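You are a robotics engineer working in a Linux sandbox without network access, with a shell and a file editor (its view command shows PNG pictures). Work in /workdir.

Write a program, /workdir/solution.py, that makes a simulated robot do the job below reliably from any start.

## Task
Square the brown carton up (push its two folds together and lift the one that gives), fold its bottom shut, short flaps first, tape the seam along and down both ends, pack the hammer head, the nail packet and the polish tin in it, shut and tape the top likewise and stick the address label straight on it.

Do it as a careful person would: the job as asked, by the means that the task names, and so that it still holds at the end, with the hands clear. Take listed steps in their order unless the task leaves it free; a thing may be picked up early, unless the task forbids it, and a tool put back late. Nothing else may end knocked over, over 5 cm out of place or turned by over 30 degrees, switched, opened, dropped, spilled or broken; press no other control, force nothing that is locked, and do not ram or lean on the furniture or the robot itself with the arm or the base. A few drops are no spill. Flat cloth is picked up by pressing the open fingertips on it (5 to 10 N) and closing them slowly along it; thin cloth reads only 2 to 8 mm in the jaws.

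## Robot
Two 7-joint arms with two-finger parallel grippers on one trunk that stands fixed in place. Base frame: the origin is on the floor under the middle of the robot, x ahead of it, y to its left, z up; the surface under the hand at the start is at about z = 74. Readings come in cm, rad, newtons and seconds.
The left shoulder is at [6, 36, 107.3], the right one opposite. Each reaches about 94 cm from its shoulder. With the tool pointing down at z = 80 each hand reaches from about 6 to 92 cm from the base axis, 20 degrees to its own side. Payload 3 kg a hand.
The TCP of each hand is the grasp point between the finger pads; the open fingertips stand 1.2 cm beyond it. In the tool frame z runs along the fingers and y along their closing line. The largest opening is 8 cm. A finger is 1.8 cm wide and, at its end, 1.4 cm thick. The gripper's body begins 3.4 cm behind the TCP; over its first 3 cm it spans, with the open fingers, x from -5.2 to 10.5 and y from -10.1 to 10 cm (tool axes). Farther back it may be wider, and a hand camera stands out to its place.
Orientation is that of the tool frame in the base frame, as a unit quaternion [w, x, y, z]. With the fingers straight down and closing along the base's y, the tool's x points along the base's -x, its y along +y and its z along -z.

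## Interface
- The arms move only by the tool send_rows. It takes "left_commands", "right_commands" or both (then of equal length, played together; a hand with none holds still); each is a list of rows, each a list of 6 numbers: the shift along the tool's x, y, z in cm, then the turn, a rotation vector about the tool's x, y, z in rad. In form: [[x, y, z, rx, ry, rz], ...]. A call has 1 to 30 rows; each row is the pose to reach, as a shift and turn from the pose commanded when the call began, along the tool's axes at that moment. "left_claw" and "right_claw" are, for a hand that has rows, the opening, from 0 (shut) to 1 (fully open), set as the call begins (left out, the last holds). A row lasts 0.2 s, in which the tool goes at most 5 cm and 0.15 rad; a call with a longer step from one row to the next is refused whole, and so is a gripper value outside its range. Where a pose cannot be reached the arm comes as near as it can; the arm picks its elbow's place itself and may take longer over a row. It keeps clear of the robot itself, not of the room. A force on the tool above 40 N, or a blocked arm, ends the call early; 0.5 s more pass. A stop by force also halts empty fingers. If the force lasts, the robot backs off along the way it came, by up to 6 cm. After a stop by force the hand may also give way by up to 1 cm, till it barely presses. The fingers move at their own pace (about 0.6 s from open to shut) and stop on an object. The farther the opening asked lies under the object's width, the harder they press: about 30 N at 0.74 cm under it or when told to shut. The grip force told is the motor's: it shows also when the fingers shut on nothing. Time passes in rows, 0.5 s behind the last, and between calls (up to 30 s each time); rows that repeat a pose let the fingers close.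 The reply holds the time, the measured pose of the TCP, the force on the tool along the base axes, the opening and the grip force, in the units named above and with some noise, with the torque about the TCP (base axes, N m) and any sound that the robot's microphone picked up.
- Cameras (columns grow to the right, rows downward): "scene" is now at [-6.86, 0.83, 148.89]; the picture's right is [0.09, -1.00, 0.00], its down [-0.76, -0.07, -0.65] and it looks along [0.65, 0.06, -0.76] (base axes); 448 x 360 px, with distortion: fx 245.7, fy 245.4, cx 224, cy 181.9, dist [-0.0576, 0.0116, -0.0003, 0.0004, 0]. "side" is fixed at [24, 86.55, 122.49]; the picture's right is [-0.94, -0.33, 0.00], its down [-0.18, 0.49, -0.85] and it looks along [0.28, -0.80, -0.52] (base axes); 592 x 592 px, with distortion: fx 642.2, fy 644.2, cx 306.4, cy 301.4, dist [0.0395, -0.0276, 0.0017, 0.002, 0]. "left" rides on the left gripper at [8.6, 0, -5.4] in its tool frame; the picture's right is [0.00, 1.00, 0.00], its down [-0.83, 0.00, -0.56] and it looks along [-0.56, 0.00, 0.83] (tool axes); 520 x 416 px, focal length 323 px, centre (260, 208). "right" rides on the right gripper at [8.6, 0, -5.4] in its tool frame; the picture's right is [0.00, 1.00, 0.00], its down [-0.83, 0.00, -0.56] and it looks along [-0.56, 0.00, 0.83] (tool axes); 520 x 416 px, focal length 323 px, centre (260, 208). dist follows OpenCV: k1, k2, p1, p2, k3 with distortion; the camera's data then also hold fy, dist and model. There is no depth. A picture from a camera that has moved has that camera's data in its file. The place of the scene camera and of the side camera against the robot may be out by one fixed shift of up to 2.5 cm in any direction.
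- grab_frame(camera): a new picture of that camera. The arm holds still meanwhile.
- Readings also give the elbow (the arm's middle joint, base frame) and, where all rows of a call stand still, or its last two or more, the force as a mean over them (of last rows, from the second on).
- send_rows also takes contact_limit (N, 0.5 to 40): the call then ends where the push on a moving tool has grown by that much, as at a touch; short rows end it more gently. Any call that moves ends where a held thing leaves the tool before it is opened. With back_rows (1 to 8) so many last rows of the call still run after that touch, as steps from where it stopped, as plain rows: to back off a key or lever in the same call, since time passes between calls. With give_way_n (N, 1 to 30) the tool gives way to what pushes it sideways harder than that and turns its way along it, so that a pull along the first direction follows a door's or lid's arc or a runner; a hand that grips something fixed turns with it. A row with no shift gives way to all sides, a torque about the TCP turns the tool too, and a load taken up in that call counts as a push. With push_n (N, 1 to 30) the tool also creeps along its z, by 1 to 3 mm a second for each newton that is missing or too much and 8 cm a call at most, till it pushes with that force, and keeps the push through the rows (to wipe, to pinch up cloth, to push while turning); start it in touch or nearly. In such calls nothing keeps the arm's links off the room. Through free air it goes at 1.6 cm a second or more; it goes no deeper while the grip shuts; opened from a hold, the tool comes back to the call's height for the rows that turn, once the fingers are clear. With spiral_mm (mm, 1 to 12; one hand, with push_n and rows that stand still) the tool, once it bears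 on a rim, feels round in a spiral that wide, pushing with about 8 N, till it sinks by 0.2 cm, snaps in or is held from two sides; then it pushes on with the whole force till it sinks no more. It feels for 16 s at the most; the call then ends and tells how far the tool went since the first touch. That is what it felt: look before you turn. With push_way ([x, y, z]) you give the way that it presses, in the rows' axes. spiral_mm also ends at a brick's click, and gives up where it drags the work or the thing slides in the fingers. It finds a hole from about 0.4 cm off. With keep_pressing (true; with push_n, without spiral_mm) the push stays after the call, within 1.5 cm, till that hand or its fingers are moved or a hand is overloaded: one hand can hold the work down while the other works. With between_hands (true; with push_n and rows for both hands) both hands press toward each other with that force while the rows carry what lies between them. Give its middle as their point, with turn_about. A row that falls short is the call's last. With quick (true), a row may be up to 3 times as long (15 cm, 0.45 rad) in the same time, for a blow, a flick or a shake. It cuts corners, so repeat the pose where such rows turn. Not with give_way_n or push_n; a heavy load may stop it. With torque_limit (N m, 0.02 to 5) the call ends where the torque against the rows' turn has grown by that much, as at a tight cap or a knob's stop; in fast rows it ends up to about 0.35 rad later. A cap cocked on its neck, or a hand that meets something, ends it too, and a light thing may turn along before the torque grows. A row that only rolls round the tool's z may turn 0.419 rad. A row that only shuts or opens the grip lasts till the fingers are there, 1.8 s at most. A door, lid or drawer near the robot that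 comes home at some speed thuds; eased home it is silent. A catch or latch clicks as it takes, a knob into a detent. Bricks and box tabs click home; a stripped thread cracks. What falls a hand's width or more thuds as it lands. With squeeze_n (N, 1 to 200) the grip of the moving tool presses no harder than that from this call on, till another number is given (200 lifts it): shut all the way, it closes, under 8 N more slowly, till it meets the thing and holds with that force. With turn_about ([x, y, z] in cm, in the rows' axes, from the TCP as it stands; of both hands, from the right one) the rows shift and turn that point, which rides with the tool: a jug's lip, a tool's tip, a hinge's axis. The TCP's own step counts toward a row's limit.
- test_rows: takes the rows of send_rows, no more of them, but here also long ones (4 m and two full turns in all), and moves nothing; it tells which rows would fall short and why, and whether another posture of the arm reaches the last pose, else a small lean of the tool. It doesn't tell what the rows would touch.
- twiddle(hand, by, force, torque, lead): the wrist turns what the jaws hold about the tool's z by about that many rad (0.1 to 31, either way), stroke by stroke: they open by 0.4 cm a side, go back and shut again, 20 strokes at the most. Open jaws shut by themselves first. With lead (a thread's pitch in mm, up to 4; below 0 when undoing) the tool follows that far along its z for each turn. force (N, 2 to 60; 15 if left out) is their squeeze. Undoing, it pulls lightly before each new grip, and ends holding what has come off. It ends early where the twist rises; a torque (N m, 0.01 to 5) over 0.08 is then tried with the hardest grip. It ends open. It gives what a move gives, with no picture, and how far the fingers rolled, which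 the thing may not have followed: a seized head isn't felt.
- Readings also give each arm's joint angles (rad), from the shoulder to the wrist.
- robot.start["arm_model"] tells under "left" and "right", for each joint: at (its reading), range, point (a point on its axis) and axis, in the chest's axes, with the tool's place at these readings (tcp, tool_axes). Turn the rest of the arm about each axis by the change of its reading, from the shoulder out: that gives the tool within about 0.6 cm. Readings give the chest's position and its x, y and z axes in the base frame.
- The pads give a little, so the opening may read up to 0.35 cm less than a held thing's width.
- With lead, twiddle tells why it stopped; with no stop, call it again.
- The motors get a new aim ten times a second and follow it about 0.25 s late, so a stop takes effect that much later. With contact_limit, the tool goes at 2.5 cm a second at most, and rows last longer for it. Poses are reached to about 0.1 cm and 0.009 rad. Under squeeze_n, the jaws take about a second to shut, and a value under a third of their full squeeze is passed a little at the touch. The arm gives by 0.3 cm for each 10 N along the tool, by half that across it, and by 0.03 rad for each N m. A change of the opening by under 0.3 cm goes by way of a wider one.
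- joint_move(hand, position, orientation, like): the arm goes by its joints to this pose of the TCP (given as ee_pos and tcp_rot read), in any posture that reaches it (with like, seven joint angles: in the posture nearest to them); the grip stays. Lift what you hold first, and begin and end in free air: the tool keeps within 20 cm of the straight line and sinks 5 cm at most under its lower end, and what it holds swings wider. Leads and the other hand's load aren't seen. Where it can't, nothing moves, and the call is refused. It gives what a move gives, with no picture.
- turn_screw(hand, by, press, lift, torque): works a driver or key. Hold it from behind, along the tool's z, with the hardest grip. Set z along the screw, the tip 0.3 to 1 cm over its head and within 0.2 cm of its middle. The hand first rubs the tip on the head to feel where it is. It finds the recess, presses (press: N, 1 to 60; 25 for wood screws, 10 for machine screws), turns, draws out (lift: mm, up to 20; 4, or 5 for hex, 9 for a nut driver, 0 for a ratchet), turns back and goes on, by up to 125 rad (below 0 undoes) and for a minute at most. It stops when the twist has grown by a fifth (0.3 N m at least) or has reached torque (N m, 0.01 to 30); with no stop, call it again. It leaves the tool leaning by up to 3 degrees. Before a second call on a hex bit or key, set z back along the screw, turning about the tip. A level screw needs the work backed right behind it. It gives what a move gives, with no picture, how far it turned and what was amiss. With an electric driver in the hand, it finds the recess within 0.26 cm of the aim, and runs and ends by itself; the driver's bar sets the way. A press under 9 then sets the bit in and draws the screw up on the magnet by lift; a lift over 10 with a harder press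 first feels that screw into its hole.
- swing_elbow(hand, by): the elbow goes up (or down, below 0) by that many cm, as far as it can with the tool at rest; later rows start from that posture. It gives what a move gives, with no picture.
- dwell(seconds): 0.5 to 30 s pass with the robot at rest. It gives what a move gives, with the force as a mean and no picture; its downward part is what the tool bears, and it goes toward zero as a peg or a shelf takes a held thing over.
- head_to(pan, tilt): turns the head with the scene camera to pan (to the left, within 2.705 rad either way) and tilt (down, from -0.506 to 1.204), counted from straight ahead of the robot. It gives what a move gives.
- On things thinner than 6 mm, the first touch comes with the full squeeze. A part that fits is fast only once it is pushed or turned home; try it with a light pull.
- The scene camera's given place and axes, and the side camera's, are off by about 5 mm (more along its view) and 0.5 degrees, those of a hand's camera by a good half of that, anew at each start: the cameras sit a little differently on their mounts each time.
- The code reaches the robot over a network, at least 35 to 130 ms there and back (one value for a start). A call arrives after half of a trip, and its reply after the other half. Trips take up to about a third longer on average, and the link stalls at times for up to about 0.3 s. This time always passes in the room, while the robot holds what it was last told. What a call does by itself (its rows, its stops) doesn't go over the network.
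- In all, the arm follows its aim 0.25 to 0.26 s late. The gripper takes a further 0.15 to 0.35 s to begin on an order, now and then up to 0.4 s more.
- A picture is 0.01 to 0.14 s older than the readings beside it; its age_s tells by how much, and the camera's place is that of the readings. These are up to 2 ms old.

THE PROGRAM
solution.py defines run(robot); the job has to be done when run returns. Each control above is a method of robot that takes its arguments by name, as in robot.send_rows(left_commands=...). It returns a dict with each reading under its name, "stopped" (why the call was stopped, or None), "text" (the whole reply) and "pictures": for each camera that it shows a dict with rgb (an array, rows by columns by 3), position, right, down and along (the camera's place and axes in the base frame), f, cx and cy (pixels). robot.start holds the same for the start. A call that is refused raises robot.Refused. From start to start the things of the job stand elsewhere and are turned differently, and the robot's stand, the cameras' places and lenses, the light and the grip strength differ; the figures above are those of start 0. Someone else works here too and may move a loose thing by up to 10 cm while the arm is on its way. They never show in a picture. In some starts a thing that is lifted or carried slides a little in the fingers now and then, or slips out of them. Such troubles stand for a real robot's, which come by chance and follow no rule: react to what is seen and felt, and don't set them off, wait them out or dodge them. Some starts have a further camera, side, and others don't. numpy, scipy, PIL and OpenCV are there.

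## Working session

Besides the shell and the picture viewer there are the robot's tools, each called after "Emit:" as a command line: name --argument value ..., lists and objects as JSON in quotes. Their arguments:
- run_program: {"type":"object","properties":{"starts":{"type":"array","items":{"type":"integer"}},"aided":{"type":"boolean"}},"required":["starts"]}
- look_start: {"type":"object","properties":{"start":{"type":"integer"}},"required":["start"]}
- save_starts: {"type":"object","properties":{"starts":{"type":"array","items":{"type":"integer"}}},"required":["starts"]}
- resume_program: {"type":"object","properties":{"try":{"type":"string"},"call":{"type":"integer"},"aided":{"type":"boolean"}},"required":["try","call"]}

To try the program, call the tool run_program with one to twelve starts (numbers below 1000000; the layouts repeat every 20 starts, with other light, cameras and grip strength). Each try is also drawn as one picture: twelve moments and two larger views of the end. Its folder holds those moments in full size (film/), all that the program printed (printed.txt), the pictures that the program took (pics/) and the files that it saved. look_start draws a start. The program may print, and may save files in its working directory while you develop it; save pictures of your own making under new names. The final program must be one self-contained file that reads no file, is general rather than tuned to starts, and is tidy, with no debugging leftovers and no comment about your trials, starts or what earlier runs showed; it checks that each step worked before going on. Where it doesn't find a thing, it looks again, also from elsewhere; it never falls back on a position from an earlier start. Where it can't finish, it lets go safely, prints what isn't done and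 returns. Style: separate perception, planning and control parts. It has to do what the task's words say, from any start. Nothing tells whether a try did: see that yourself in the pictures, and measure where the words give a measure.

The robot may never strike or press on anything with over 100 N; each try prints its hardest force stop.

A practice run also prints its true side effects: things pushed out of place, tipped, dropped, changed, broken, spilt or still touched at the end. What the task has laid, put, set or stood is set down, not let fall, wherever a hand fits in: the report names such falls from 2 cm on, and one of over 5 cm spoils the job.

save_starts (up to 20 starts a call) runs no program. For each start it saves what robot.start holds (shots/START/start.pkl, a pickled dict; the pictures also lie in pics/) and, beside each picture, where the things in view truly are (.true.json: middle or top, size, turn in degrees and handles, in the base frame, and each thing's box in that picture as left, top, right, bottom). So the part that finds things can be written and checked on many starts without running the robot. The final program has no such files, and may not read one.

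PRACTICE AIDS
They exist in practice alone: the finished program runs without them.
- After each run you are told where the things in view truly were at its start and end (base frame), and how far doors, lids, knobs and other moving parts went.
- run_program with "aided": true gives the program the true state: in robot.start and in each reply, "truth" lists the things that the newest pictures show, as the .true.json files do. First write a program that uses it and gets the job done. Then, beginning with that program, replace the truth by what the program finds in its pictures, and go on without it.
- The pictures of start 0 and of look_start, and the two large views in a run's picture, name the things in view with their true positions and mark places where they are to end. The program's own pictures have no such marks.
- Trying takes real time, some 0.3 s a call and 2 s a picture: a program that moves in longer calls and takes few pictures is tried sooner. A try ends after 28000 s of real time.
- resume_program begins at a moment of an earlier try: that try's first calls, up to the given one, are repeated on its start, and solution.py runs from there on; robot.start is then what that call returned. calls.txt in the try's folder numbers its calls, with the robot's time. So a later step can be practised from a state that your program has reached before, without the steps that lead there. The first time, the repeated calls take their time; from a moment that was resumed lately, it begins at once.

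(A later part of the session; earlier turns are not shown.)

```bash
cd /workdir && ls && wc -l src/*.py
```

```text
build.py
dev
pics
runs
shots
solution.py
src
start0
tmp
  141 src/a_geometry.py
  112 src/b_models.py
  278 src/c_perception.py
  341 src/d_planning.py
   74 src/dev.py
  135 src/e_control.py
  513 src/f_job.py
 1594 total
```

```bash
cd /workdir && cat src/a_geometry.py src/b_models.py
```

```text
"""Square up, tape, fill, shut and label a carton with two arms.

Lengths are in cm, forces in N, and angles in degrees unless a name says otherwise. A pose is a pair
(position of the TCP, matrix whose columns are the tool's axes). The parts of this file are geometry,
models, perception, planning, control and the job itself.
"""
import itertools
from dataclasses import dataclass, replace

import cv2
import numpy as np
from scipy import optimize
from scipy.spatial import ConvexHull
from scipy.spatial.transform import Rotation

# ======================================================================================================
# Geometry
# ======================================================================================================

EX, EY, EZ = np.eye(3)
SIDE = {'left': 1, 'right': -1}
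TIP_REACH = 1.2         # the fingertips stand this far beyond the TCP
TIP_HALF = 0.9          # half a finger's width
FINGER = 1.4            # a finger's thickness
FULL_OPENING = 8.0


def vec(*values):
    return np.array(values, float)


def unit(v):
    return np.asarray(v, float) / np.linalg.norm(v, axis=-1, keepdims=True)


def sin(degrees):
    return np.sin(np.radians(degrees))


def cos(degrees):
    return np.cos(np.radians(degrees))


def bearing(v):
    return np.degrees(np.arctan2(v[1], v[0]))


def wrap(degrees, period=360.0):
    """The equivalent angle nearest to zero."""
    return (degrees + period / 2) % period - period / 2


def rot(axis, degrees):
    return Rotation.from_rotvec(np.radians(degrees) * np.asarray(axis, float)).as_matrix()


def rotation_between(first, second):
    """Rotation vector (rad), in the first orientation's axes, that leads to the second."""
    return Rotation.from_matrix(first.T @ second).as_rotvec()


def tool_axes(z, x):
    z = unit(z)
    x = unit(x - z * (x @ z))
    return np.column_stack([x, np.cross(z, x), z])


def upright(yaw=0.0):
    """Fingers straight down; at yaw 0 they close along y and the camera is on the robot's side."""
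    return rot(EZ, yaw) @ tool_axes(-EZ, -EX)


def lean(toward, degrees, camera_ahead):
    """Fingers tilted from the vertical toward a level direction, closing across that direction."""
    x = toward * cos(degrees) + EZ * sin(degrees)
    return tool_axes(toward * sin(degrees) - EZ * cos(degrees), x if camera_ahead else -x)


def tilt_and_yaw(axes):
    """The tilt (rotation vector, degrees) and the yaw for which axes = rot(tilt, 1) @ upright(yaw)."""
    across = np.cross(-EZ, axes[:, 2])
    size = np.linalg.norm(across)
    tilt = across / (size + 1e-12) * np.degrees(np.arctan2(size, -axes[2, 2]))
    return tilt, bearing(-rot(tilt, -1.0) @ axes[:, 0])


def tip_at(point, axes, edge=0.0, reach=TIP_REACH):
    """Pose that puts the fingertips' middle, or their edge at tool x = edge, at a point."""
    return np.asarray(point, float) - axes @ vec(edge, 0, reach), axes


def shifted(pose, by):
    return pose[0] + np.asarray(by, float), pose[1]


def together(*moments):
    """Each hand's list of poses, from moments that give a pose by hand."""
    return {hand: [moment[hand] for moment in moments] for hand in moments[0]}


@dataclass(frozen=True, eq=False)
class Frame:
    """A place and a turn about the vertical."""
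    origin: np.ndarray
    yaw: float = 0.0

    @property
    def axes(self):
        c, s = cos(self.yaw), sin(self.yaw)
        return np.array([[c, -s, 0], [s, c, 0], [0, 0, 1]])

    def to_base(self, points):
        return self.origin + np.asarray(points, float) @ self.axes.T

    def to_local(self, points):
        return (np.asarray(points, float) - self.origin) @ self.axes

    def pose(self, local):
        return self.to_base(local[0]), self.axes @ local[1]

    def local_pose(self, pose):
        return self.to_local(pose[0]), self.axes.T @ pose[1]

    def place(self, parts):
        return [self.to_base(part) for part in parts]

    def moved(self, by=(0, 0, 0), turn=0.0):
        return Frame(self.to_base(by), self.yaw + turn)

    def toward(self, other, share):
        return Frame(self.origin + (other.origin - self.origin) * share, self.yaw + (other.yaw - self.yaw) * share)

    def nearest_turn(self, other, period):
        """This frame, turned by whole periods to come nearest to another."""
        return Frame(self.origin, other.yaw + wrap(self.yaw - other.yaw, period))

    def gap(self, other):
        return np.linalg.norm((other.origin - self.origin)[:2])


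BASE = Frame(np.zeros(3))


# ======================================================================================================
# Models: a part is the corners of a convex solid, in a frame that stands on the table under its thing
# ======================================================================================================

TABLE_HEIGHT = 74.0
SHOULDER = {hand: vec(6, 36 * side, 107.3) for hand, side in SIDE.items()}
CAMERA_AT, CAMERA_TILT = vec(8.6, 0, -5.4), 34.2


def box(xs, ys, zs):
    return np.array(list(itertools.product(xs, ys, zs)), float)


def prism(outline, zs):
    return np.array([(x, y, z) for x, y in outline for z in zs], float)


def cylinder(x, y, radius, zs):
    return prism([(x + radius * cos(a), y + radius * sin(a)) for a in range(0, 360, 15)], zs)


def hand_boxes(opening):
    """Fingers, body, motor, camera and wrist, in the tool frame."""
    inner = opening / 2
    fingers = [box((-TIP_HALF, TIP_HALF), (side * inner, side * (inner + thickness)), zs)
               for side in (1, -1) for thickness, zs in ((FINGER, (-1, TIP_REACH)), (2.9, (-3.4, -1)))]
    return fingers + [box((-2.7, 2.7), (-10.2, 10.2), (-10, -3.4)), box((-5.2, -2.7), (-1.7, 1.7), (-7.8, -4.2)),
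                      box((7.5, 11.2), (-2.2, 2.2), (-8, -4.7)), box((-4.2, 4.2), (-4.2, 4.2), (-20, -10.5))]


@dataclass(frozen=True, eq=False)
class Thing:
    name: str
    colour: str
    parts: tuple            # the parts that show this colour
    period: float           # the turn after which it looks the same
    others: tuple = ()
    weight: float = 0.0

    @property
    def bulk(self):
        return self.parts + self.others

    @property
    def size(self):
        return np.ptp(np.vstack(self.parts), axis=0)


HAMMER = Thing('hammer head', 'grey', (prism([(-4.75, -1.5), (1.4, -1.5), (4.75, -0.35), (4.75, 0.35), (1.4, 1.5), (-4.75, 1.5)], (0, 3)),), 360)
PACKET = Thing('nail packet', 'blue', (box((-4, 4), (-2.25, 2.25), (0, 2.8)),), 180)
TIN = Thing('polish tin', 'red', (cylinder(0, 0, 2.7, (0, 3.2)),), 1)
GUN = Thing('tape gun', 'red', (box((-15.3, -2.6), (-2.7, -0.6), (1.3, 4.5)), cylinder(3.8, 0.95, 5.35, (0.5, 5.5))), 360,
            (box((-3.5, 8.5), (-3.5, 2.5), (0, 0.5)), box((8.5, 15.4), (-6.3, -1.0), (0, 5.8))))
FEEDER = Thing('label feeder', 'grey', (box((-5.3, 5.7), (-5.9, 5.9), (0, 7.4)),), 90, (box((-8.4, -5), (-4, 4), (6.8, 7.5)),))
LABEL = Thing('address label', 'white', (box((-4.55, 4.55), (-2.9, 2.9), (0, 0.01)),), 180)
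LEAFLET = Thing('leaflet', 'white', (np.array([(x, y, z) for x, z in ((0, 0.5), (16, 28.5), (20, 0)) for y in (-20.6, 20.6)]),), 360)
ITEMS = (HAMMER, PACKET, TIN)

FEEDER_TOP, LABEL_ON_FEEDER = 7.5, -3.75
GUN_GRIP, GUN_HANDLE = vec(-3.8, -1.7, 2.9), 2.2
ROLLER, ROLLER_RADIUS = vec(14.15, -5.05, 2.9), 1.2

# The carton. Flat or lying, its frame has x along the folds, the bottom toward -x and the short upper panel toward +y.
# Standing, x runs along the seam. A flap's angle is 0 in line with its wall and 90 when shut.
LENGTH, WIDTH, FLAP, CARD = 20.0, 14.0, 7.0, 0.35
END, FLANK = LENGTH / 2 + CARD, WIDTH / 2 + CARD
TUBE_HALF, FLAT_HALF = 11.6, (LENGTH + WIDTH) / 2
FLAT = Thing('brown carton', 'card', (box((-TUBE_HALF, TUBE_HALF), (-3, FLAT_HALF), (0, 0.35)),
                                      box((-TUBE_HALF, TUBE_HALF), (-FLAT_HALF, 3), (0.9, 1.25)),
                                      box((-11.2, 11.2), (-FLAT_HALF, FLAT_HALF), (0.2, 0.9))), 180)


@dataclass(frozen=True)
class Stance:
    """Heights on the standing carton."""
    middle: float
    short_hinge: float
    long_hinge: float
    top: float


BOTTOM_UP, UPRIGHT = (Stance(middle, middle + 4.22, middle + 4.62, middle + 4.75) for middle in (TUBE_HALF, 4.75))


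def flap_axes(outward, angle):
    """Direction from a flap's hinge to its edge, and the normal of its outer face."""
    return EZ * cos(angle) - outward * sin(angle), outward * cos(angle) + EZ * sin(angle)


@dataclass(frozen=True, eq=False)
class Carton:
    """The opened carton: lying (no stance; bends = angle of its walls) or standing (bends = left, right, short flaps)."""
    frame: Frame
    bends: tuple
    stance: Stance = None

    @property
    def bulk(self):
        if self.stance is None:
            run, rise = WIDTH * cos(self.bends[0]) / 2, WIDTH * sin(self.bends[0]) + 0.7
            return self.frame.place([np.vstack([box((-11.4, 11.4), (shift - 10.25, shift + 10.25), (z,)) for shift, z in ((run, 0), (-run, rise))])])
        left, right, short = self.bends
        parts = [box((-END, END), (-FLANK, FLANK), (0, self.stance.long_hinge))]
        flaps = [(side * EY, angle, WIDTH, LENGTH, self.stance.long_hinge) for side, angle in ((1, left), (-1, right))]
        flaps += [(side * EX, short, LENGTH, WIDTH - CARD, self.stance.short_hinge) for side in (1, -1)]
        for outward, angle, apart, span, height in flaps:
            along, normal = flap_axes(outward, angle)
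            corners = box((0, FLAP), (0, CARD), (-span / 2, span / 2)) @ np.array([along, normal, np.cross(EZ, outward)])
            parts.append(corners + outward * apart / 2 + EZ * height)
        return self.frame.place(parts)
```

```bash
cd /workdir && cat src/d_planning.py
```

```text
# ======================================================================================================
# Planning: poses in the carton's frame, unless a function says otherwise
# ======================================================================================================

SEAM_YAW = -25.0                # both arms reach both ends of a seam that runs this way
FLAT_FROM_SITE = (-4, 3, 0)
TRAVEL_HEIGHT, CARRY_HEIGHT = 31.0, 15.0
SURVEY = ((48, 22, 46, 0, 10), (44, 30, 42, 55, 36), (66, 28, 45, 105, 25))     # x, y from the middle, z, heading, tilt
SECOND_SURVEY = ((44, 46, 44, 10, 14), (62, 42, 46, 20, 22), (52, 8, 46, 30, 18))
PACKING = {HAMMER: (3.5, 3.0, 0), PACKET: (3.3, -2.0, 0), TIN: (-4.0, -0.5, 180)}   # x, y and yaw of the hand


def viewpoint(eye, heading, tilt):
    """Pose that puts the hand's camera at eye, looking toward a heading at a tilt from the vertical."""
    axes = rot(EZ, heading) @ rot(EY, CAMERA_TILT - tilt) @ upright()
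    return np.asarray(eye, float) - axes @ CAMERA_AT, axes


def survey_poses(x, aside, z, heading, tilt):
    return {hand: viewpoint((x, 6 + side * aside, z), -side * heading, tilt) for hand, side in SIDE.items()}


def lookout_poses():
    """Two views from opposite corners, in the site's frame, that show all four walls."""
    return {hand: viewpoint(eye, bearing(-eye), 42) for hand, eye in (('left', vec(-11, 24, 37)), ('right', vec(13, -24, 37)))}


def easiest_yaw(hand, pose):
    """The yaw at which the wrist is in the middle of its range, for a pose's place and tilt (base frame)."""
    return bearing(pose[0] - SHOULDER[hand]) + np.interp(np.linalg.norm(tilt_and_yaw(pose[1])[0]), (20, 55), (43, -10))


def wrist_turn(hand, pose):
    return wrap(tilt_and_yaw(pose[1])[1] - easiest_yaw(hand, pose))


def strain(hand, pose):
    """How hard a low pose (base frame) with the fingers down is for an arm; it is out of reach from 1 on."""
    return max(abs(np.linalg.norm((pose[0] - SHOULDER[hand])[:2]) - 53) / 22, abs(wrist_turn(hand, pose)) / 145)


def travel_way(hand, start, goal, height):
    """Poses (base frame) up to a height, across with the wrist turning within its range, and down to the goal."""
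    ends = [vec(*pose[0][:2], max(pose[0][2], height)) for pose in (start, goal)]
    tilts = [tilt_and_yaw(pose[1])[0] for pose in (start, goal)]
    yaws = [easiest_yaw(hand, pose) + wrist_turn(hand, pose) for pose in (start, goal)]

    def blend(pair, share):
        return pair[0] + (pair[1] - pair[0]) * share

    return [(blend(ends, t), rot(blend(tilts, t), 1.0) @ upright(blend(yaws, t))) for t in (0, 1 / 3, 2 / 3, 1)] + [goal]


# ---- squaring up

OPENING = np.array([
    # wall angle, tilt of the lower wall, its shift, left lean, right lean, how far the fold lies up the right fingers, squeeze
    (7, 0, 0, 4, -4, 0.5, 0.72), (14, 0, 0, 4, -2, 0.6, 0.6), (24, 0, 0, 4, 0, 0.7, 0.28), (30, 0, -7, 4, 0, 0.75, 0.2),
    (50, 0, -10, 25, 0, 0.75, 0.15), (65, 0, -10, 45, 0, 0.9, 0.1), (80, 0, -10, 48, 0, 2, 0.1),
    (100, 18, -10, 60, 0, 2, 0.1), (134, 38.4, -10, 73, 13, 2, 0.1)])
EASING = np.array([OPENING[-1], (101, 16, -10, 65, 5, 2, 0), (85, 10, -10, 60, 0, 2, 0)])


def fold_grip(gap, lift=0.0):
    """Fingertips at the flat carton's two folds, a gap from each."""
    return {'left': tip_at((0, FLAT_HALF + gap, 0.2 + lift), lean(-EY, 4, True), TIP_HALF),
            'right': tip_at((0, -FLAT_HALF - gap, 0.35 + lift), lean(EY, -4, False), -TIP_HALF)}


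def opening_poses(angle, tilt, shift, left_lean, right_lean, lag, squeeze):
    rise = angle - tilt
    along, normal = vec(0, -cos(rise), sin(rise)), vec(0, sin(rise), cos(rise))
    lower_fold = vec(0, FLAT_HALF - LENGTH + shift, 0.38)
    left_fold, right_fold = lower_fold + LENGTH * vec(0, cos(tilt), sin(tilt)), lower_fold + WIDTH * along
    raised = 2 * TIP_HALF * sin(min(left_lean, 48)) - 0.3
    on_wall = max((raised - CARD * cos(rise)) / sin(rise), 0) * along + CARD * normal
    return {'left': tip_at(left_fold + vec(0, on_wall[1] - squeeze, raised), lean(-EY, left_lean, True), TIP_HALF),
            'right': tip_at(right_fold + vec(0, squeeze - CARD * sin(rise), 0), lean(EY, right_lean, False), -TIP_HALF, TIP_REACH - lag)}


def opening_way(keys):
    moments = []
    for first, second in zip(keys, keys[1:]):
        count = int(max(np.abs(second - first)[[0, 2, 3]] / (2, 1, 4))) + 1
        moments += [opening_poses(*key) for key in np.linspace(first, second, count + 1)[1:]]
    return together(*moments)


# ---- turning the carton over between the hands

def standing_grip(share, gap):
    """Fingertips on the short walls, from the carton's middle, at a share of the quarter turn that stands it up."""
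    return {hand: tip_at(side * (END + gap) * EY, rot(EY, 90 * share - 35) @ lean(-side * EY, 58, True), TIP_HALF)
            for hand, side in SIDE.items()}


def overturning_grip(share, gap):
    """Fingertips on the long walls, from the carton's middle, at a share of the half turn."""
    turn, edge = rot(EY, 180 * share), -TIP_HALF if share < 0.5 else TIP_HALF
    return {hand: tip_at(turn @ vec(0, side * (FLANK + gap), -1.1 - edge), turn @ lean(-side * EY, 65 + 50 * share, False), edge)
            for hand, side in SIDE.items()}


def held_at(frame, grip):
    return {hand: frame.pose(pose) for hand, pose in grip.items()}


def flap_pinch(height):
    """The left hand astride the long flap on its side."""
    return vec(0, WIDTH / 2 + CARD / 2, BOTTOM_UP.long_hinge + height), upright()


# ---- folding flaps; reach is the contact's distance from the hinge

def on_flap(hinge, outward, angle, reach, axes, corners, face=1):
    """Pose in which the foremost of some fingertip corners (tool frame) touches a flap's outer (1) or inner (-1) face."""
    along, normal = flap_axes(outward, angle)
    corners = np.asarray(corners, float) @ axes.T
    depth = (CARD if face > 0 else 0) - face * (face * corners @ normal).min()
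    return hinge + along * (reach - corners.mean(axis=0) @ along) + normal * depth, axes


TIP_EDGES = ((TIP_HALF, 0, TIP_REACH), (-TIP_HALF, 0, TIP_REACH))


def short_flap_poses(stance, angle, reach):
    """Each open hand folds a short flap with its inner finger."""
    poses = {}
    for hand, side in SIDE.items():
        outward = -side * EX
        inner_tip = [(0, -side * y, TIP_REACH) for y in (FULL_OPENING / 2, FULL_OPENING / 2 + FINGER)]
        axes = tool_axes(-outward * sin(15) - EZ * cos(15), -EY)
        poses[hand] = on_flap(outward * LENGTH / 2 + EZ * stance.short_hinge, outward, angle, reach, axes, inner_tip)
    return poses


def long_hinge(stance, side, x=0.0):
    return vec(x, side * WIDTH / 2, stance.long_hinge)


def long_flap_poses(stance, angle, reach):
    """Both hands fold the long flaps near the far end, which leaves room for the left hand to straddle the seam."""
    return {hand: on_flap(long_hinge(stance, side, 7), side * EY, angle, reach, lean(-side * EY, 45, False), TIP_EDGES)
            for hand, side in SIDE.items()}


def splaying_poses(angle, reach):
    return {hand: on_flap(long_hinge(UPRIGHT, side), side * EY, angle, reach, lean(-side * EY, 25, False), TIP_EDGES, -1)
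            for hand, side in SIDE.items()}


def raising_poses(angle, reach):
    poses = {}
    for hand, side in SIDE.items():
        axes = lean(-side * EY, 55, True)
        edge = min(TIP_EDGES, key=lambda corner: (axes @ corner) @ flap_axes(side * EY, angle)[1])
        poses[hand] = on_flap(long_hinge(UPRIGHT, side), side * EY, angle, reach, axes, [edge])
    return poses


STRADDLE_OPENING = 6.4


def straddling_pose(stance, angle, reach):
    """The left hand folds its flap with the outer finger, so that the other finger comes down across the seam."""
    return on_flap(long_hinge(stance, 1, -6), EY, angle, reach, lean(EX, 25, False), [(TIP_HALF, STRADDLE_OPENING / 2, TIP_REACH)])


def steadying_pose(stance, height):
    """The left hand on the lid beside the tape's way."""
    return tip_at((0, 5.3, stance.top + height), lean(-EY, 45, False), TIP_HALF)


# ---- taping

GUN_GRASP = (GUN_GRIP, upright())
ROLLER_IN_HAND = upright().T @ (ROLLER - GUN_GRIP)
FAR_TILT, NEAR_TILT = 25.0, -75.0


def roller_pose(x, z, tilt, y=0.0):
    """Pose for the gun's roller at (x, y, z); at tilt 0 the gun hangs straight down, and above 0 its handle leans toward +x."""
    axes = rot(EY, tilt) @ tool_axes(EY, EZ)
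    return vec(x, y, z) - axes @ ROLLER_IN_HAND, axes


def leg_end(stance):
    """Height at which the tape begins and ends; the two seams' legs do not meet."""
    return stance.top - 4.4


def cutting_pose(wall, z, tilt):
    """The gun tipped up on the near wall, with whichever of roller and blade is foremost on it."""
    return roller_pose(wall - max(ROLLER_RADIUS, 2.55 * cos(tilt) + 1.05 * sin(tilt)), z, tilt)


# ---- labelling

LABEL_PLACE = vec(0, 3.7, UPRIGHT.top)
LABEL_PITCH, LABEL_ASIDE = 42.0, 1.2


def label_axes(pitch):
    """The left hand holding the label's end from behind and from the left, the label pointing along +x and down by a pitch."""
    return rot(EY, pitch) @ tool_axes(EX * cos(50) - EY * sin(50), -EY * cos(50) - EX * sin(50))


def label_scoop():
    """In the feeder's frame: the open fingers around the label's end, and the shut ones with that end bent up."""
    along, normal = rot(EY, LABEL_PITCH) @ EX, rot(EY, LABEL_PITCH) @ EZ
    held = vec(LABEL_ON_FEEDER - 1.5, LABEL_ASIDE, FEEDER_TOP) - 2.86 * along
    return (held - 1.2 * normal + 0.65 * along, label_axes(LABEL_PITCH)), (held, label_axes(LABEL_PITCH))


def label_laying_pose(behind, above):
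    """The left hand, behind and above the place of the label's far end."""
    return LABEL_PLACE + vec(4.5 - behind, LABEL_ASIDE, above), label_axes(45)


def label_pinning_pose(height):
    return tip_at(LABEL_PLACE + vec(3.1, -1.2, height), lean(EY, 25, False), TIP_HALF)


# ---- keeping clear

def cloud(parts, spacing=1.4):
    """Points that fill boxes whose sides run along the axes."""
    return np.vstack([box(*[np.linspace(low, high, 2 + int((high - low) / spacing)) for low, high in zip(part.min(axis=0), part.max(axis=0))])
                      for part in parts])


def hand_points(pose, opening):
    return pose[0] + cloud(hand_boxes(opening)) @ pose[1].T


def thinned(points):
    return np.unique(np.round(points / 0.7), axis=0) * 0.7


class Obstacles:
    """Tells how far points keep from some parts."""

    def __init__(self, parts):
        self.faces = [np.unique(ConvexHull(part).equations.round(4), axis=0) for part in parts]

    def clearance(self, points):
        return min([(points @ faces[:, :3].T + faces[:, 3]).max(axis=1).min() for faces in self.faces], default=np.inf)


def working_space():
    """Points that the hands, the gun and the carton pass during the whole job, in the site's frame."""
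    flat, across, seam = BASE.moved(FLAT_FROM_SITE), BASE.moved(turn=-90), BASE.moved(turn=SEAM_YAW)
    moments = [(flat, fold_grip(1.5))] + [(flat, opening_poses(*key)) for key in OPENING]
    moments += [(BASE.moved((-4, 0, 7.3)), standing_grip(0, 3)), (BASE.moved((0, 0, BOTTOM_UP.middle)), standing_grip(1, 3))]
    moments += [(seam.moved((0, 0, UPRIGHT.middle)), overturning_grip(1, 3)), (across, short_flap_poses(BOTTOM_UP, -25, 5.5))]
    moments += [(seam, poses) for poses in (splaying_poses(-110, 4.2), splaying_poses(-155, 4.2), raising_poses(-108, 9.5),
                                            short_flap_poses(UPRIGHT, -25, 5.5))]
    points = [hand_points(frame.pose(pose), 5) for frame, poses in moments for pose in poses.values()]
    gun = (cloud(GUN.bulk) - GUN_GRIP) @ upright()
    for pose in (roller_pose(END + 3, leg_end(UPRIGHT), FAR_TILT), roller_pose(-END - 2, leg_end(UPRIGHT), NEAR_TILT)):
        position, axes = seam.pose(pose)
        points += [hand_points((position, axes), GUN_HANDLE), position + gun @ axes.T]
    points += [flat.to_base(cloud(FLAT.parts)), cloud([box((-13, 13), (-14, 14), (0, 4))])]
    points = np.vstack(points)
    return thinned(points[(points[:, 2] < 10) | (points[:, 0] > 14)])


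def inside_table(table, point):
    return cv2.pointPolygonTest(table, tuple(map(float, point[:2])), True)


def choose_site(fixed, table, level):
    """Where to work on the carton: clear of what must stay put, well on the table and in easy reach."""
    obstacles, space = Obstacles(fixed), working_space()

    def merit(site):
        room = min(obstacles.clearance(site.to_base(space)), inside_table(table, site.origin) - 10)
        return min(room, 2.5) - 0.06 * np.linalg.norm((site.origin - (54, 6, level)) * (1, 0.6, 0))

    return max((Frame(vec(x, y, level)) for x in np.arange(36, 64, 1.0) for y in np.arange(-10, 22, 1.0)), key=merit)


def plan_slide(start, goal, fixed, loose, table):
    """Frames that take the flat carton to a goal: straight, or by way of a place with room to turn it."""
    outline = cloud([box((-TUBE_HALF, TUBE_HALF), (y,), (1,)) for y in (-FLAT_HALF, FLAT_HALF)]
                    + [box((x,), (-FLAT_HALF, FLAT_HALF), (1,)) for x in (-TUBE_HALF, TUBE_HALF)])
    hindrances = ((10, Obstacles(fixed)), (1, Obstacles(loose)))

    def frames(stops):
        return [first.toward(second, share) for first, second in zip(stops, stops[1:])
                for share in np.linspace(0, 1, 2 + int(first.gap(second) + abs(second.yaw - first.yaw) / 3))[1:]]

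    def cost(way):
        return sum(0.05 + max(0, 6 - inside_table(table, frame.origin)) ** 2
                   + sum(weight * max(0, 2 - obstacles.clearance(frame.to_base(outline))) ** 2 for weight, obstacles in hindrances) for frame in way)

    turning_places = [goal.origin + (x, y, 0) for x in range(-6, 9, 2) for y in range(-8, 9, 2)]
    way = min([frames([start, goal])] + [frames([start, Frame(place, start.yaw), Frame(place, goal.yaw), goal]) for place in turning_places], key=cost)
    return way, np.vstack([frame.to_base(cloud(FLAT.parts, 2.0)) for frame in way])


def sliding_poses(turn, height):
    """Both hands on the flat carton, placed so that they keep side by side while it turns."""
    line = BASE.moved(turn=turn / 2)
    return {hand: line.pose(tip_at((0, side * 9, height), upright(-side * 90))) for hand, side in SIDE.items()}


def grasp_opening(item):
    return min(item.size[1] + 2.4, FULL_OPENING)


def plan_grasp(item, place, obstacles):
    """The hand and its pose (base frame) for lifting an item, or None where no hand gets at it."""
    options = []
    for turn in range(0, 360, 15 if item is TIN else 180):
        pose = place.pose((vec(0, 0, item.size[2] - 0.4), upright(turn)))
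        room = obstacles.clearance(hand_points(pose, grasp_opening(item)))
        options += [(min(room, 1.5) - strain(hand, pose), hand, pose) for hand in SIDE if room > 0.5 and strain(hand, pose) < 1]
    return max(options, key=lambda option: option[0])[1:] if options else None


def plan_drag(item, place, obstacles, table, good):
    """The hand, its pose (base frame) and the shortest shift that drags an item to a good place, or None."""
    body, top = place.to_base(cloud(item.parts)), place.to_base((0, 0, item.size[2]))
    needed = min(obstacles.clearance(body), 1.0) - 0.05
    poses = [tip_at(top, lean(rot(EZ, yaw) @ EX, degrees, True), -TIP_HALF * (degrees > 0)) for degrees in (0, 18) for yaw in range(0, 360, 30)]
    for distance, heading in itertools.product(range(3, 25, 2), range(0, 360, 20)):
        shift = distance * vec(cos(heading), sin(heading), 0)
        shifts = np.linspace(0, 1, distance // 2 + 2)[:, None] * shift
        if (inside_table(table, top + shift) < 5 or min(obstacles.clearance(body + step) for step in shifts) < needed
                or not good(Frame(place.origin + shift, place.yaw))):
            continue
        options = [(max(strain(hand, pose), strain(hand, shifted(pose, shift))) + 0.1 * (k >= 12), hand, pose)
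                   for k, pose in enumerate(poses) for hand in SIDE]
        for effort, hand, pose in sorted(options, key=lambda option: option[0]):
            points = hand_points(pose, 0)
            if effort < 1 and min(obstacles.clearance(points + step) for step in shifts) > 0.7:
                return hand, pose, shift
    return None
```

```bash
cd /workdir && cat src/e_control.py src/dev.py build.py
```

```text
# ======================================================================================================
# Control
# ======================================================================================================

class Trouble(Exception):
    """A step did not go as planned."""


class Hands:
    """Moves the two hands along lists of poses and keeps track of what they were last told."""

    ROWS_PER_CALL = 30
    STIFFNESS = 33.0        # N for each cm that a hand gives
    TWIST = 0.03            # rad that it gives for each N m
    EASY_JOINTS = (0.0, -0.3, 0.0, 2.3, 0.0, 1.05, -0.7)

    def __init__(self, robot):
        self.robot = robot
        self.reading = robot.start
        self.aim = {hand: self.pose(hand) for hand in SIDE}

    def pose(self, hand):
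        w, x, y, z = self.reading[hand + '_tcp_rot']
        return vec(*self.reading[hand + '_ee_pos']), Rotation.from_quat([x, y, z, w]).as_matrix()

    def force(self, hand):
        return vec(*self.reading[hand + '_ft_force'])

    def load(self, *hands):
        return max(np.linalg.norm(self.force(hand)) for hand in hands)

    def width(self, hand):
        return self.reading[hand + '_grip_width']

    def heard(self, sound):
        return any(sound in line for line in self.reading['text'].splitlines() if line.startswith('heard'))

    def view(self, hand):
        return View.of(hand, self.robot.grab_frame(camera=hand)['pictures'][hand])

    def wait(self, seconds):
        for part in np.diff(np.linspace(0, seconds, 2 + int(seconds / 30.01))):
            self.reading = self.robot.dwell(seconds=float(part))

    def unloaded_pose(self, hand):
        """The measured pose less what the hand gives under its load."""
        position, axes = self.pose(hand)
        if self.load(hand) < 2.5:
            return position, axes
        twist = Rotation.from_rotvec(-self.TWIST * vec(*self.reading[hand + '_ft_torque'])).as_matrix()
        return position - self.force(hand) / self.STIFFNESS, twist @ axes

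    def move(self, frame=BASE, step=4.5, swing=0.14, hold=1, opening=None, limits=None, **ways):
        """Move hands together through their poses (left=[...], right=[...]), given in a frame.

        step (cm) and swing (rad) bound a row, hold rows end the move, opening (cm) is set as it begins and limits go
        to send_rows. Returns whether a contact limit ended the move; any other stop raises Trouble.
        """
        limits = limits or {}
        paths = self._paths({hand: [frame.pose(pose) for pose in way] for hand, way in ways.items()}, step, swing, hold)
        claws = {} if opening is None else {hand + '_claw': float(np.clip(opening / FULL_OPENING, 0, 1)) for hand in ways}
        for first in range(0, len(next(iter(paths.values()))), self.ROWS_PER_CALL):
            part = {hand: path[first:first + self.ROWS_PER_CALL] for hand, path in paths.items()}
            rows = {hand + '_commands': self._rows(hand, poses) for hand, poses in part.items()}
            self.reading = self.robot.send_rows(**rows, **claws, **limits)
            stopped = self.reading['stopped']
            strayed = [hand for hand, poses in part.items() if not self._arrive(hand, poses[-1], limits.get('push_way'))]
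            if stopped and 'contact_limit' in limits and 'as much as was asked' in self.reading['text']:
                return True
            if stopped or strayed:
                raise Trouble(f'a move was stopped ({stopped})' if stopped else f'the {strayed[0]} hand fell short')
        return False

    def go(self, hand, *poses, **options):
        return self.move(**options, **{hand: poses})

    def shift(self, hand, *offsets, frame=BASE, **options):
        """Move one hand by offsets from its aim, along a frame's axes."""
        return self.go(hand, *[shifted(self.aim[hand], frame.axes @ offset) for offset in offsets], **options)

    def travel(self, height, frame=BASE, opening=None, hold=1, **goals):
        """Bring hands to their goals by way of a height (base frame)."""
        self.move(opening=opening, hold=hold, **{hand: travel_way(hand, self.aim[hand], frame.pose(goal), height) for hand, goal in goals.items()})

    def grip(self, hand, opening, rows=5):
        self.go(hand, opening=opening, hold=rows)

    def touch(self, hand, pose, force, frame=BASE, step=0.4):
        """Move toward a pose until the hand meets something; returns whether it did."""
        return self.go(hand, pose, frame=frame, step=step, limits={'contact_limit': force})

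    def push(self, force, way=-EZ, frame=BASE, keep=False, hold=5, step=0.6, swing=0.05, **ways):
        """Go through poses, or stand, while pressing with a force; way is along the frame's axes."""
        limits = {'push_n': force, 'push_way': (self.aim[next(iter(ways))][1].T @ frame.axes @ way).tolist()}
        self.move(frame, step, swing, hold, limits={**limits, 'keep_pressing': True} if keep else limits, **ways)

    def unwind(self, hand):
        """Bring an arm that stands in free air back to an easy posture if it has wound itself up."""
        joints = vec(*self.reading[hand + '_joint angles'])
        if np.abs(joints[[2, 4]]).max() > 1.2:
            position, axes = self.aim[hand]
            x, y, z, w = Rotation.from_matrix(axes).as_quat().tolist()
            self.reading = self.robot.joint_move(hand=hand, position=position.tolist(), orientation=[w, x, y, z], like=list(self.EASY_JOINTS))
            self.aim[hand] = self.pose(hand)

    def _paths(self, ways, step, swing, hold):
        paths = {hand: [] for hand in ways}
        last = {hand: self.aim[hand] for hand in ways}
        for k in range(max(len(way) for way in ways.values())):
            goal = {hand: way[k] if k < len(way) else last[hand] for hand, way in ways.items()}
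            moves = {hand: (goal[hand][0] - last[hand][0], rotation_between(last[hand][1], goal[hand][1])) for hand in ways}
            count = int(np.ceil(max(max(np.linalg.norm(d) / step, np.linalg.norm(r) / swing) for d, r in moves.values()) - 1e-6))
            for hand, (d, r) in moves.items():
                paths[hand] += [(last[hand][0] + d * t, last[hand][1] @ Rotation.from_rotvec(r * t).as_matrix())
                                for t in np.linspace(0, 1, count + 1)[1:]]
            last = goal
        return {hand: path + [last[hand]] * hold for hand, path in paths.items()}

    def _rows(self, hand, poses):
        position, axes = self.aim[hand]
        return [(axes.T @ (p - position)).tolist() + rotation_between(axes, r).tolist() for p, r in poses]

    def _arrive(self, hand, goal, push_way):
        """Bring the aim up to date after a call; returns whether the hand came to its goal."""
        position, axes = self.unloaded_pose(hand)
        if push_way is not None:
            way = self.aim[hand][1] @ push_way
            goal = shifted(goal, way * (way @ (position - goal[0])))
        load = self.load(hand)
        arrived = (np.linalg.norm(position - goal[0]) < 0.9 + 0.03 * load
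                   and np.linalg.norm(rotation_between(axes, goal[1])) < 0.06 + 0.003 * load)
        self.aim[hand] = goal if arrived and not self.reading['stopped'] else (position, axes)
        return arrived


# ---------------- dev harness (not part of the final file) ----------------
import pickle, base64, time, traceback, zlib
np.set_printoptions(precision=1, suppress=True, linewidth=200)
RANGE = np.array([[-2.9, -1.76, -2.9, 0.07, -2.9, -0.6, -3.6], [2.9, 1.76, 2.9, 3.07, 2.9, 3.1, 2.1]])
THINGS = {t.name: t for t in (HAMMER, PACKET, TIN, GUN, FEEDER, LABEL, LEAFLET, FLAT)}
def fs(f): return 'None' if f is None else '(%.1f,%.1f,%.1f)' % (*f.origin[:2], f.yaw)
class Tap:
    def __init__(s, robot, calls=0):
        s.r = robot; s.start = dict(robot.start); s.start.setdefault('pictures', {}); s.Refused = robot.Refused; s.calls = calls; s.stage = '-'; s.f = open('log.txt', 'w')
        s.truth = {}; s.shots = []; s.now = {}; s.job = None
    def log(s, *a): print(*a, file=s.f, flush=True)
    def __getattr__(s, name):
        fn = getattr(s.r, name)
        def call(**k):
            s.calls += 1
            try: rep = fn(**k)
            except Exception as e: s.log(s.calls, s.stage, name, 'REFUSED', e); raise
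            if name == 'grab_frame':
                T = rep.get('truth') or []; T = T['things'] if isinstance(T, dict) else T
                s.now = {t['name']: t for t in T}; s.truth.update(s.now)
                s.shots.append(dict(call=s.calls, stage=s.stage, truth=s.now, state=pack_state(s.job))); pickle.dump(s.shots, open('shots.pkl', 'wb'))
                s.log(s.calls, s.stage, 'picture', k['camera']); return rep
            if 'left_ee_pos' not in rep: return rep
            notes = [l[:150] for l in rep['text'].split('\n') if not l.startswith(('time_s', 'left_', 'right_', 'chest', 'head pan', 'stops so far')) and 'joints allow' not in l]
            o = ''; K = s.job.carton.frame if s.job.carton else Frame(vec(0, 0, 74))
            for h in SIDE:
                if name == 'send_rows' and h + '_commands' not in k and np.linalg.norm(rep[h + '_ft_force']) < 2.5: continue
                q = np.array(rep[h + '_joint angles']); m = np.minimum(q - RANGE[0], RANGE[1] - q)
                o += ' %s%s F%s T%.2f w%.2f%s' % (h[0].upper(), K.to_local(rep[h + '_ee_pos']), K.axes.T @ rep[h + '_ft_force'], np.linalg.norm(rep[h + '_ft_torque']), rep[h + '_grip_width'], ' LIM%s' % q if m.min() < 0.12 else '')
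            s.log(s.calls, s.stage, name[:4], ''.join(x[0] for x in ('push_n', 'contact_limit') if x in k), o.replace('[ ', '[').replace('  ', ' '), rep['stopped'] or '', notes or '')
            return rep
        return call
    def angles(s):
        return ' '.join(sorted('%s=%.0f' % (''.join(w[0] for w in n.split()[2:]), t['now']) for n, t in s.truth.items() if 'now' in t))
    def true_carton(s):
        T = s.now
        for p, q in (('brown carton', 'brown carton back wall'), ('brown carton left wall', 'brown carton right wall')):
            if p in T and q in T:
                a, b = vec(*T[p]['centre']), vec(*T[q]['centre']); return '(%.1f,%.1f,%.1f)' % (*((a + b) / 2)[:2], wrap(bearing(a - b) + (90 if p == 'brown carton' else 0) + 45, 180) - 45)
def pack_state(j):
    f = lambda F: F and (F.origin.tolist(), float(F.yaw))
    if j.cameras is None: return None
    return dict(mounts={h: m.tolist() for h, m in j.cameras.mounts.items()}, colour={h: m.tolist() for h, m in j.cameras.table_colour.items()}, table=None if j.table is None else j.table.tolist(), site=f(j.site),
                places={t.name: f(F) for t, F in j.places.items()}, carton=j.carton and (f(j.carton.frame), [float(b) for b in j.carton.bends], j.carton.stance and j.carton.stance.middle))
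def unpack_state(j, S):
    f = lambda F: F and Frame(vec(*F[0]), F[1])
    j.cameras = Cameras.__new__(Cameras); j.cameras.mounts = {h: vec(*m) for h, m in S['mounts'].items()}; j.cameras.table_colour = {h: np.float32(m) for h, m in S['colour'].items()}
    j.table = S['table'] and np.float32(S['table']); j.site = f(S['site']); j.places = {THINGS[n]: f(F) for n, F in S['places'].items()}
    c = S['carton']; j.carton = c and Carton(f(c[0]), tuple(c[1]), {None: None, BOTTOM_UP.middle: BOTTOM_UP, UPRIGHT.middle: UPRIGHT}[c[2]])
class DevJob(Job):
    def note(s, *a): s.tap.log('   NOTE', *a); print(*a)
    def find(s, thing, views, reach=None):
        r = super().find(thing, views, reach); T = [t for n, t in s.tap.truth.items() if n.endswith(thing.name)]
        s.tap.log('   found', thing.name, fs(r), [(t['centre'][:2], t['yaw'], t.get('tilt')) for t in T] if thing is not FLAT else ''); return r
    def look_at_carton(s):
        try: return super().look_at_carton()
        finally: s.tap.log('   carton', fs(s.carton.frame), np.round(s.carton.bends), 'true', s.tap.true_carton(), s.tap.angles())
def run(robot):
    tap = Tap(robot, RESUME['call'] if RESUME else 0); job = tap.job = DevJob(tap); job.tap = tap; states = {}
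    if RESUME: unpack_state(job, RESUME['state'])
    steps = job.steps()
    for k, (name, step) in enumerate(steps):
        if k < (RESUME['step'] if RESUME else 0) or k > LAST: continue
        tap.stage = 's%d' % k; tap.log('==', k, name, 'site', fs(job.site)); states[k] = dict(step=k, call=tap.calls, state=pack_state(job)); pickle.dump(states, open('states.pkl', 'wb'))
        for attempt in range(TRIES):
            try:
                step(); break
            except (Trouble, robot.Refused) as trouble:
                print('call %d, %s: %s' % (tap.calls, name, str(trouble)[:200])); tap.log('   TROUBLE', trouble, [f.name for f in traceback.extract_tb(trouble.__traceback__)][1:])
                if attempt == TRIES - 1: return
                job.let_go()
    states[k + 1] = dict(step=k + 1, call=tap.calls, state=pack_state(job)); pickle.dump(states, open('states.pkl', 'wb')); print('done', tap.calls)
"""python build.py final | dev [tries=N] [last=K] [from=RUN:STEP]"""
import sys, glob, pickle
src = ''.join(open(f).read() for f in sorted(glob.glob('/workdir/src/[a-f]_*.py')))
if sys.argv[1] == 'dev':
    o = dict(a.split('=') for a in sys.argv[2:]); R = None
    if 'from' in o:
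        run, step = o['from'].split(':'); R = pickle.load(open(glob.glob('/workdir/runs/%s*' % run)[0] + '/states.pkl', 'rb'))[int(step)]
        print('resume', glob.glob('/workdir/runs/%s*' % run)[0].split('/')[-1], 'call', R['call'])
    src += open('/workdir/src/dev.py').read() + '\nTRIES, LAST, RESUME = %s, %s, %r\n' % (o.get('tries', 1), o.get('last', 99), R)
open('/workdir/solution.py', 'w').write(src); compile(src, 'solution.py', 'exec')
```

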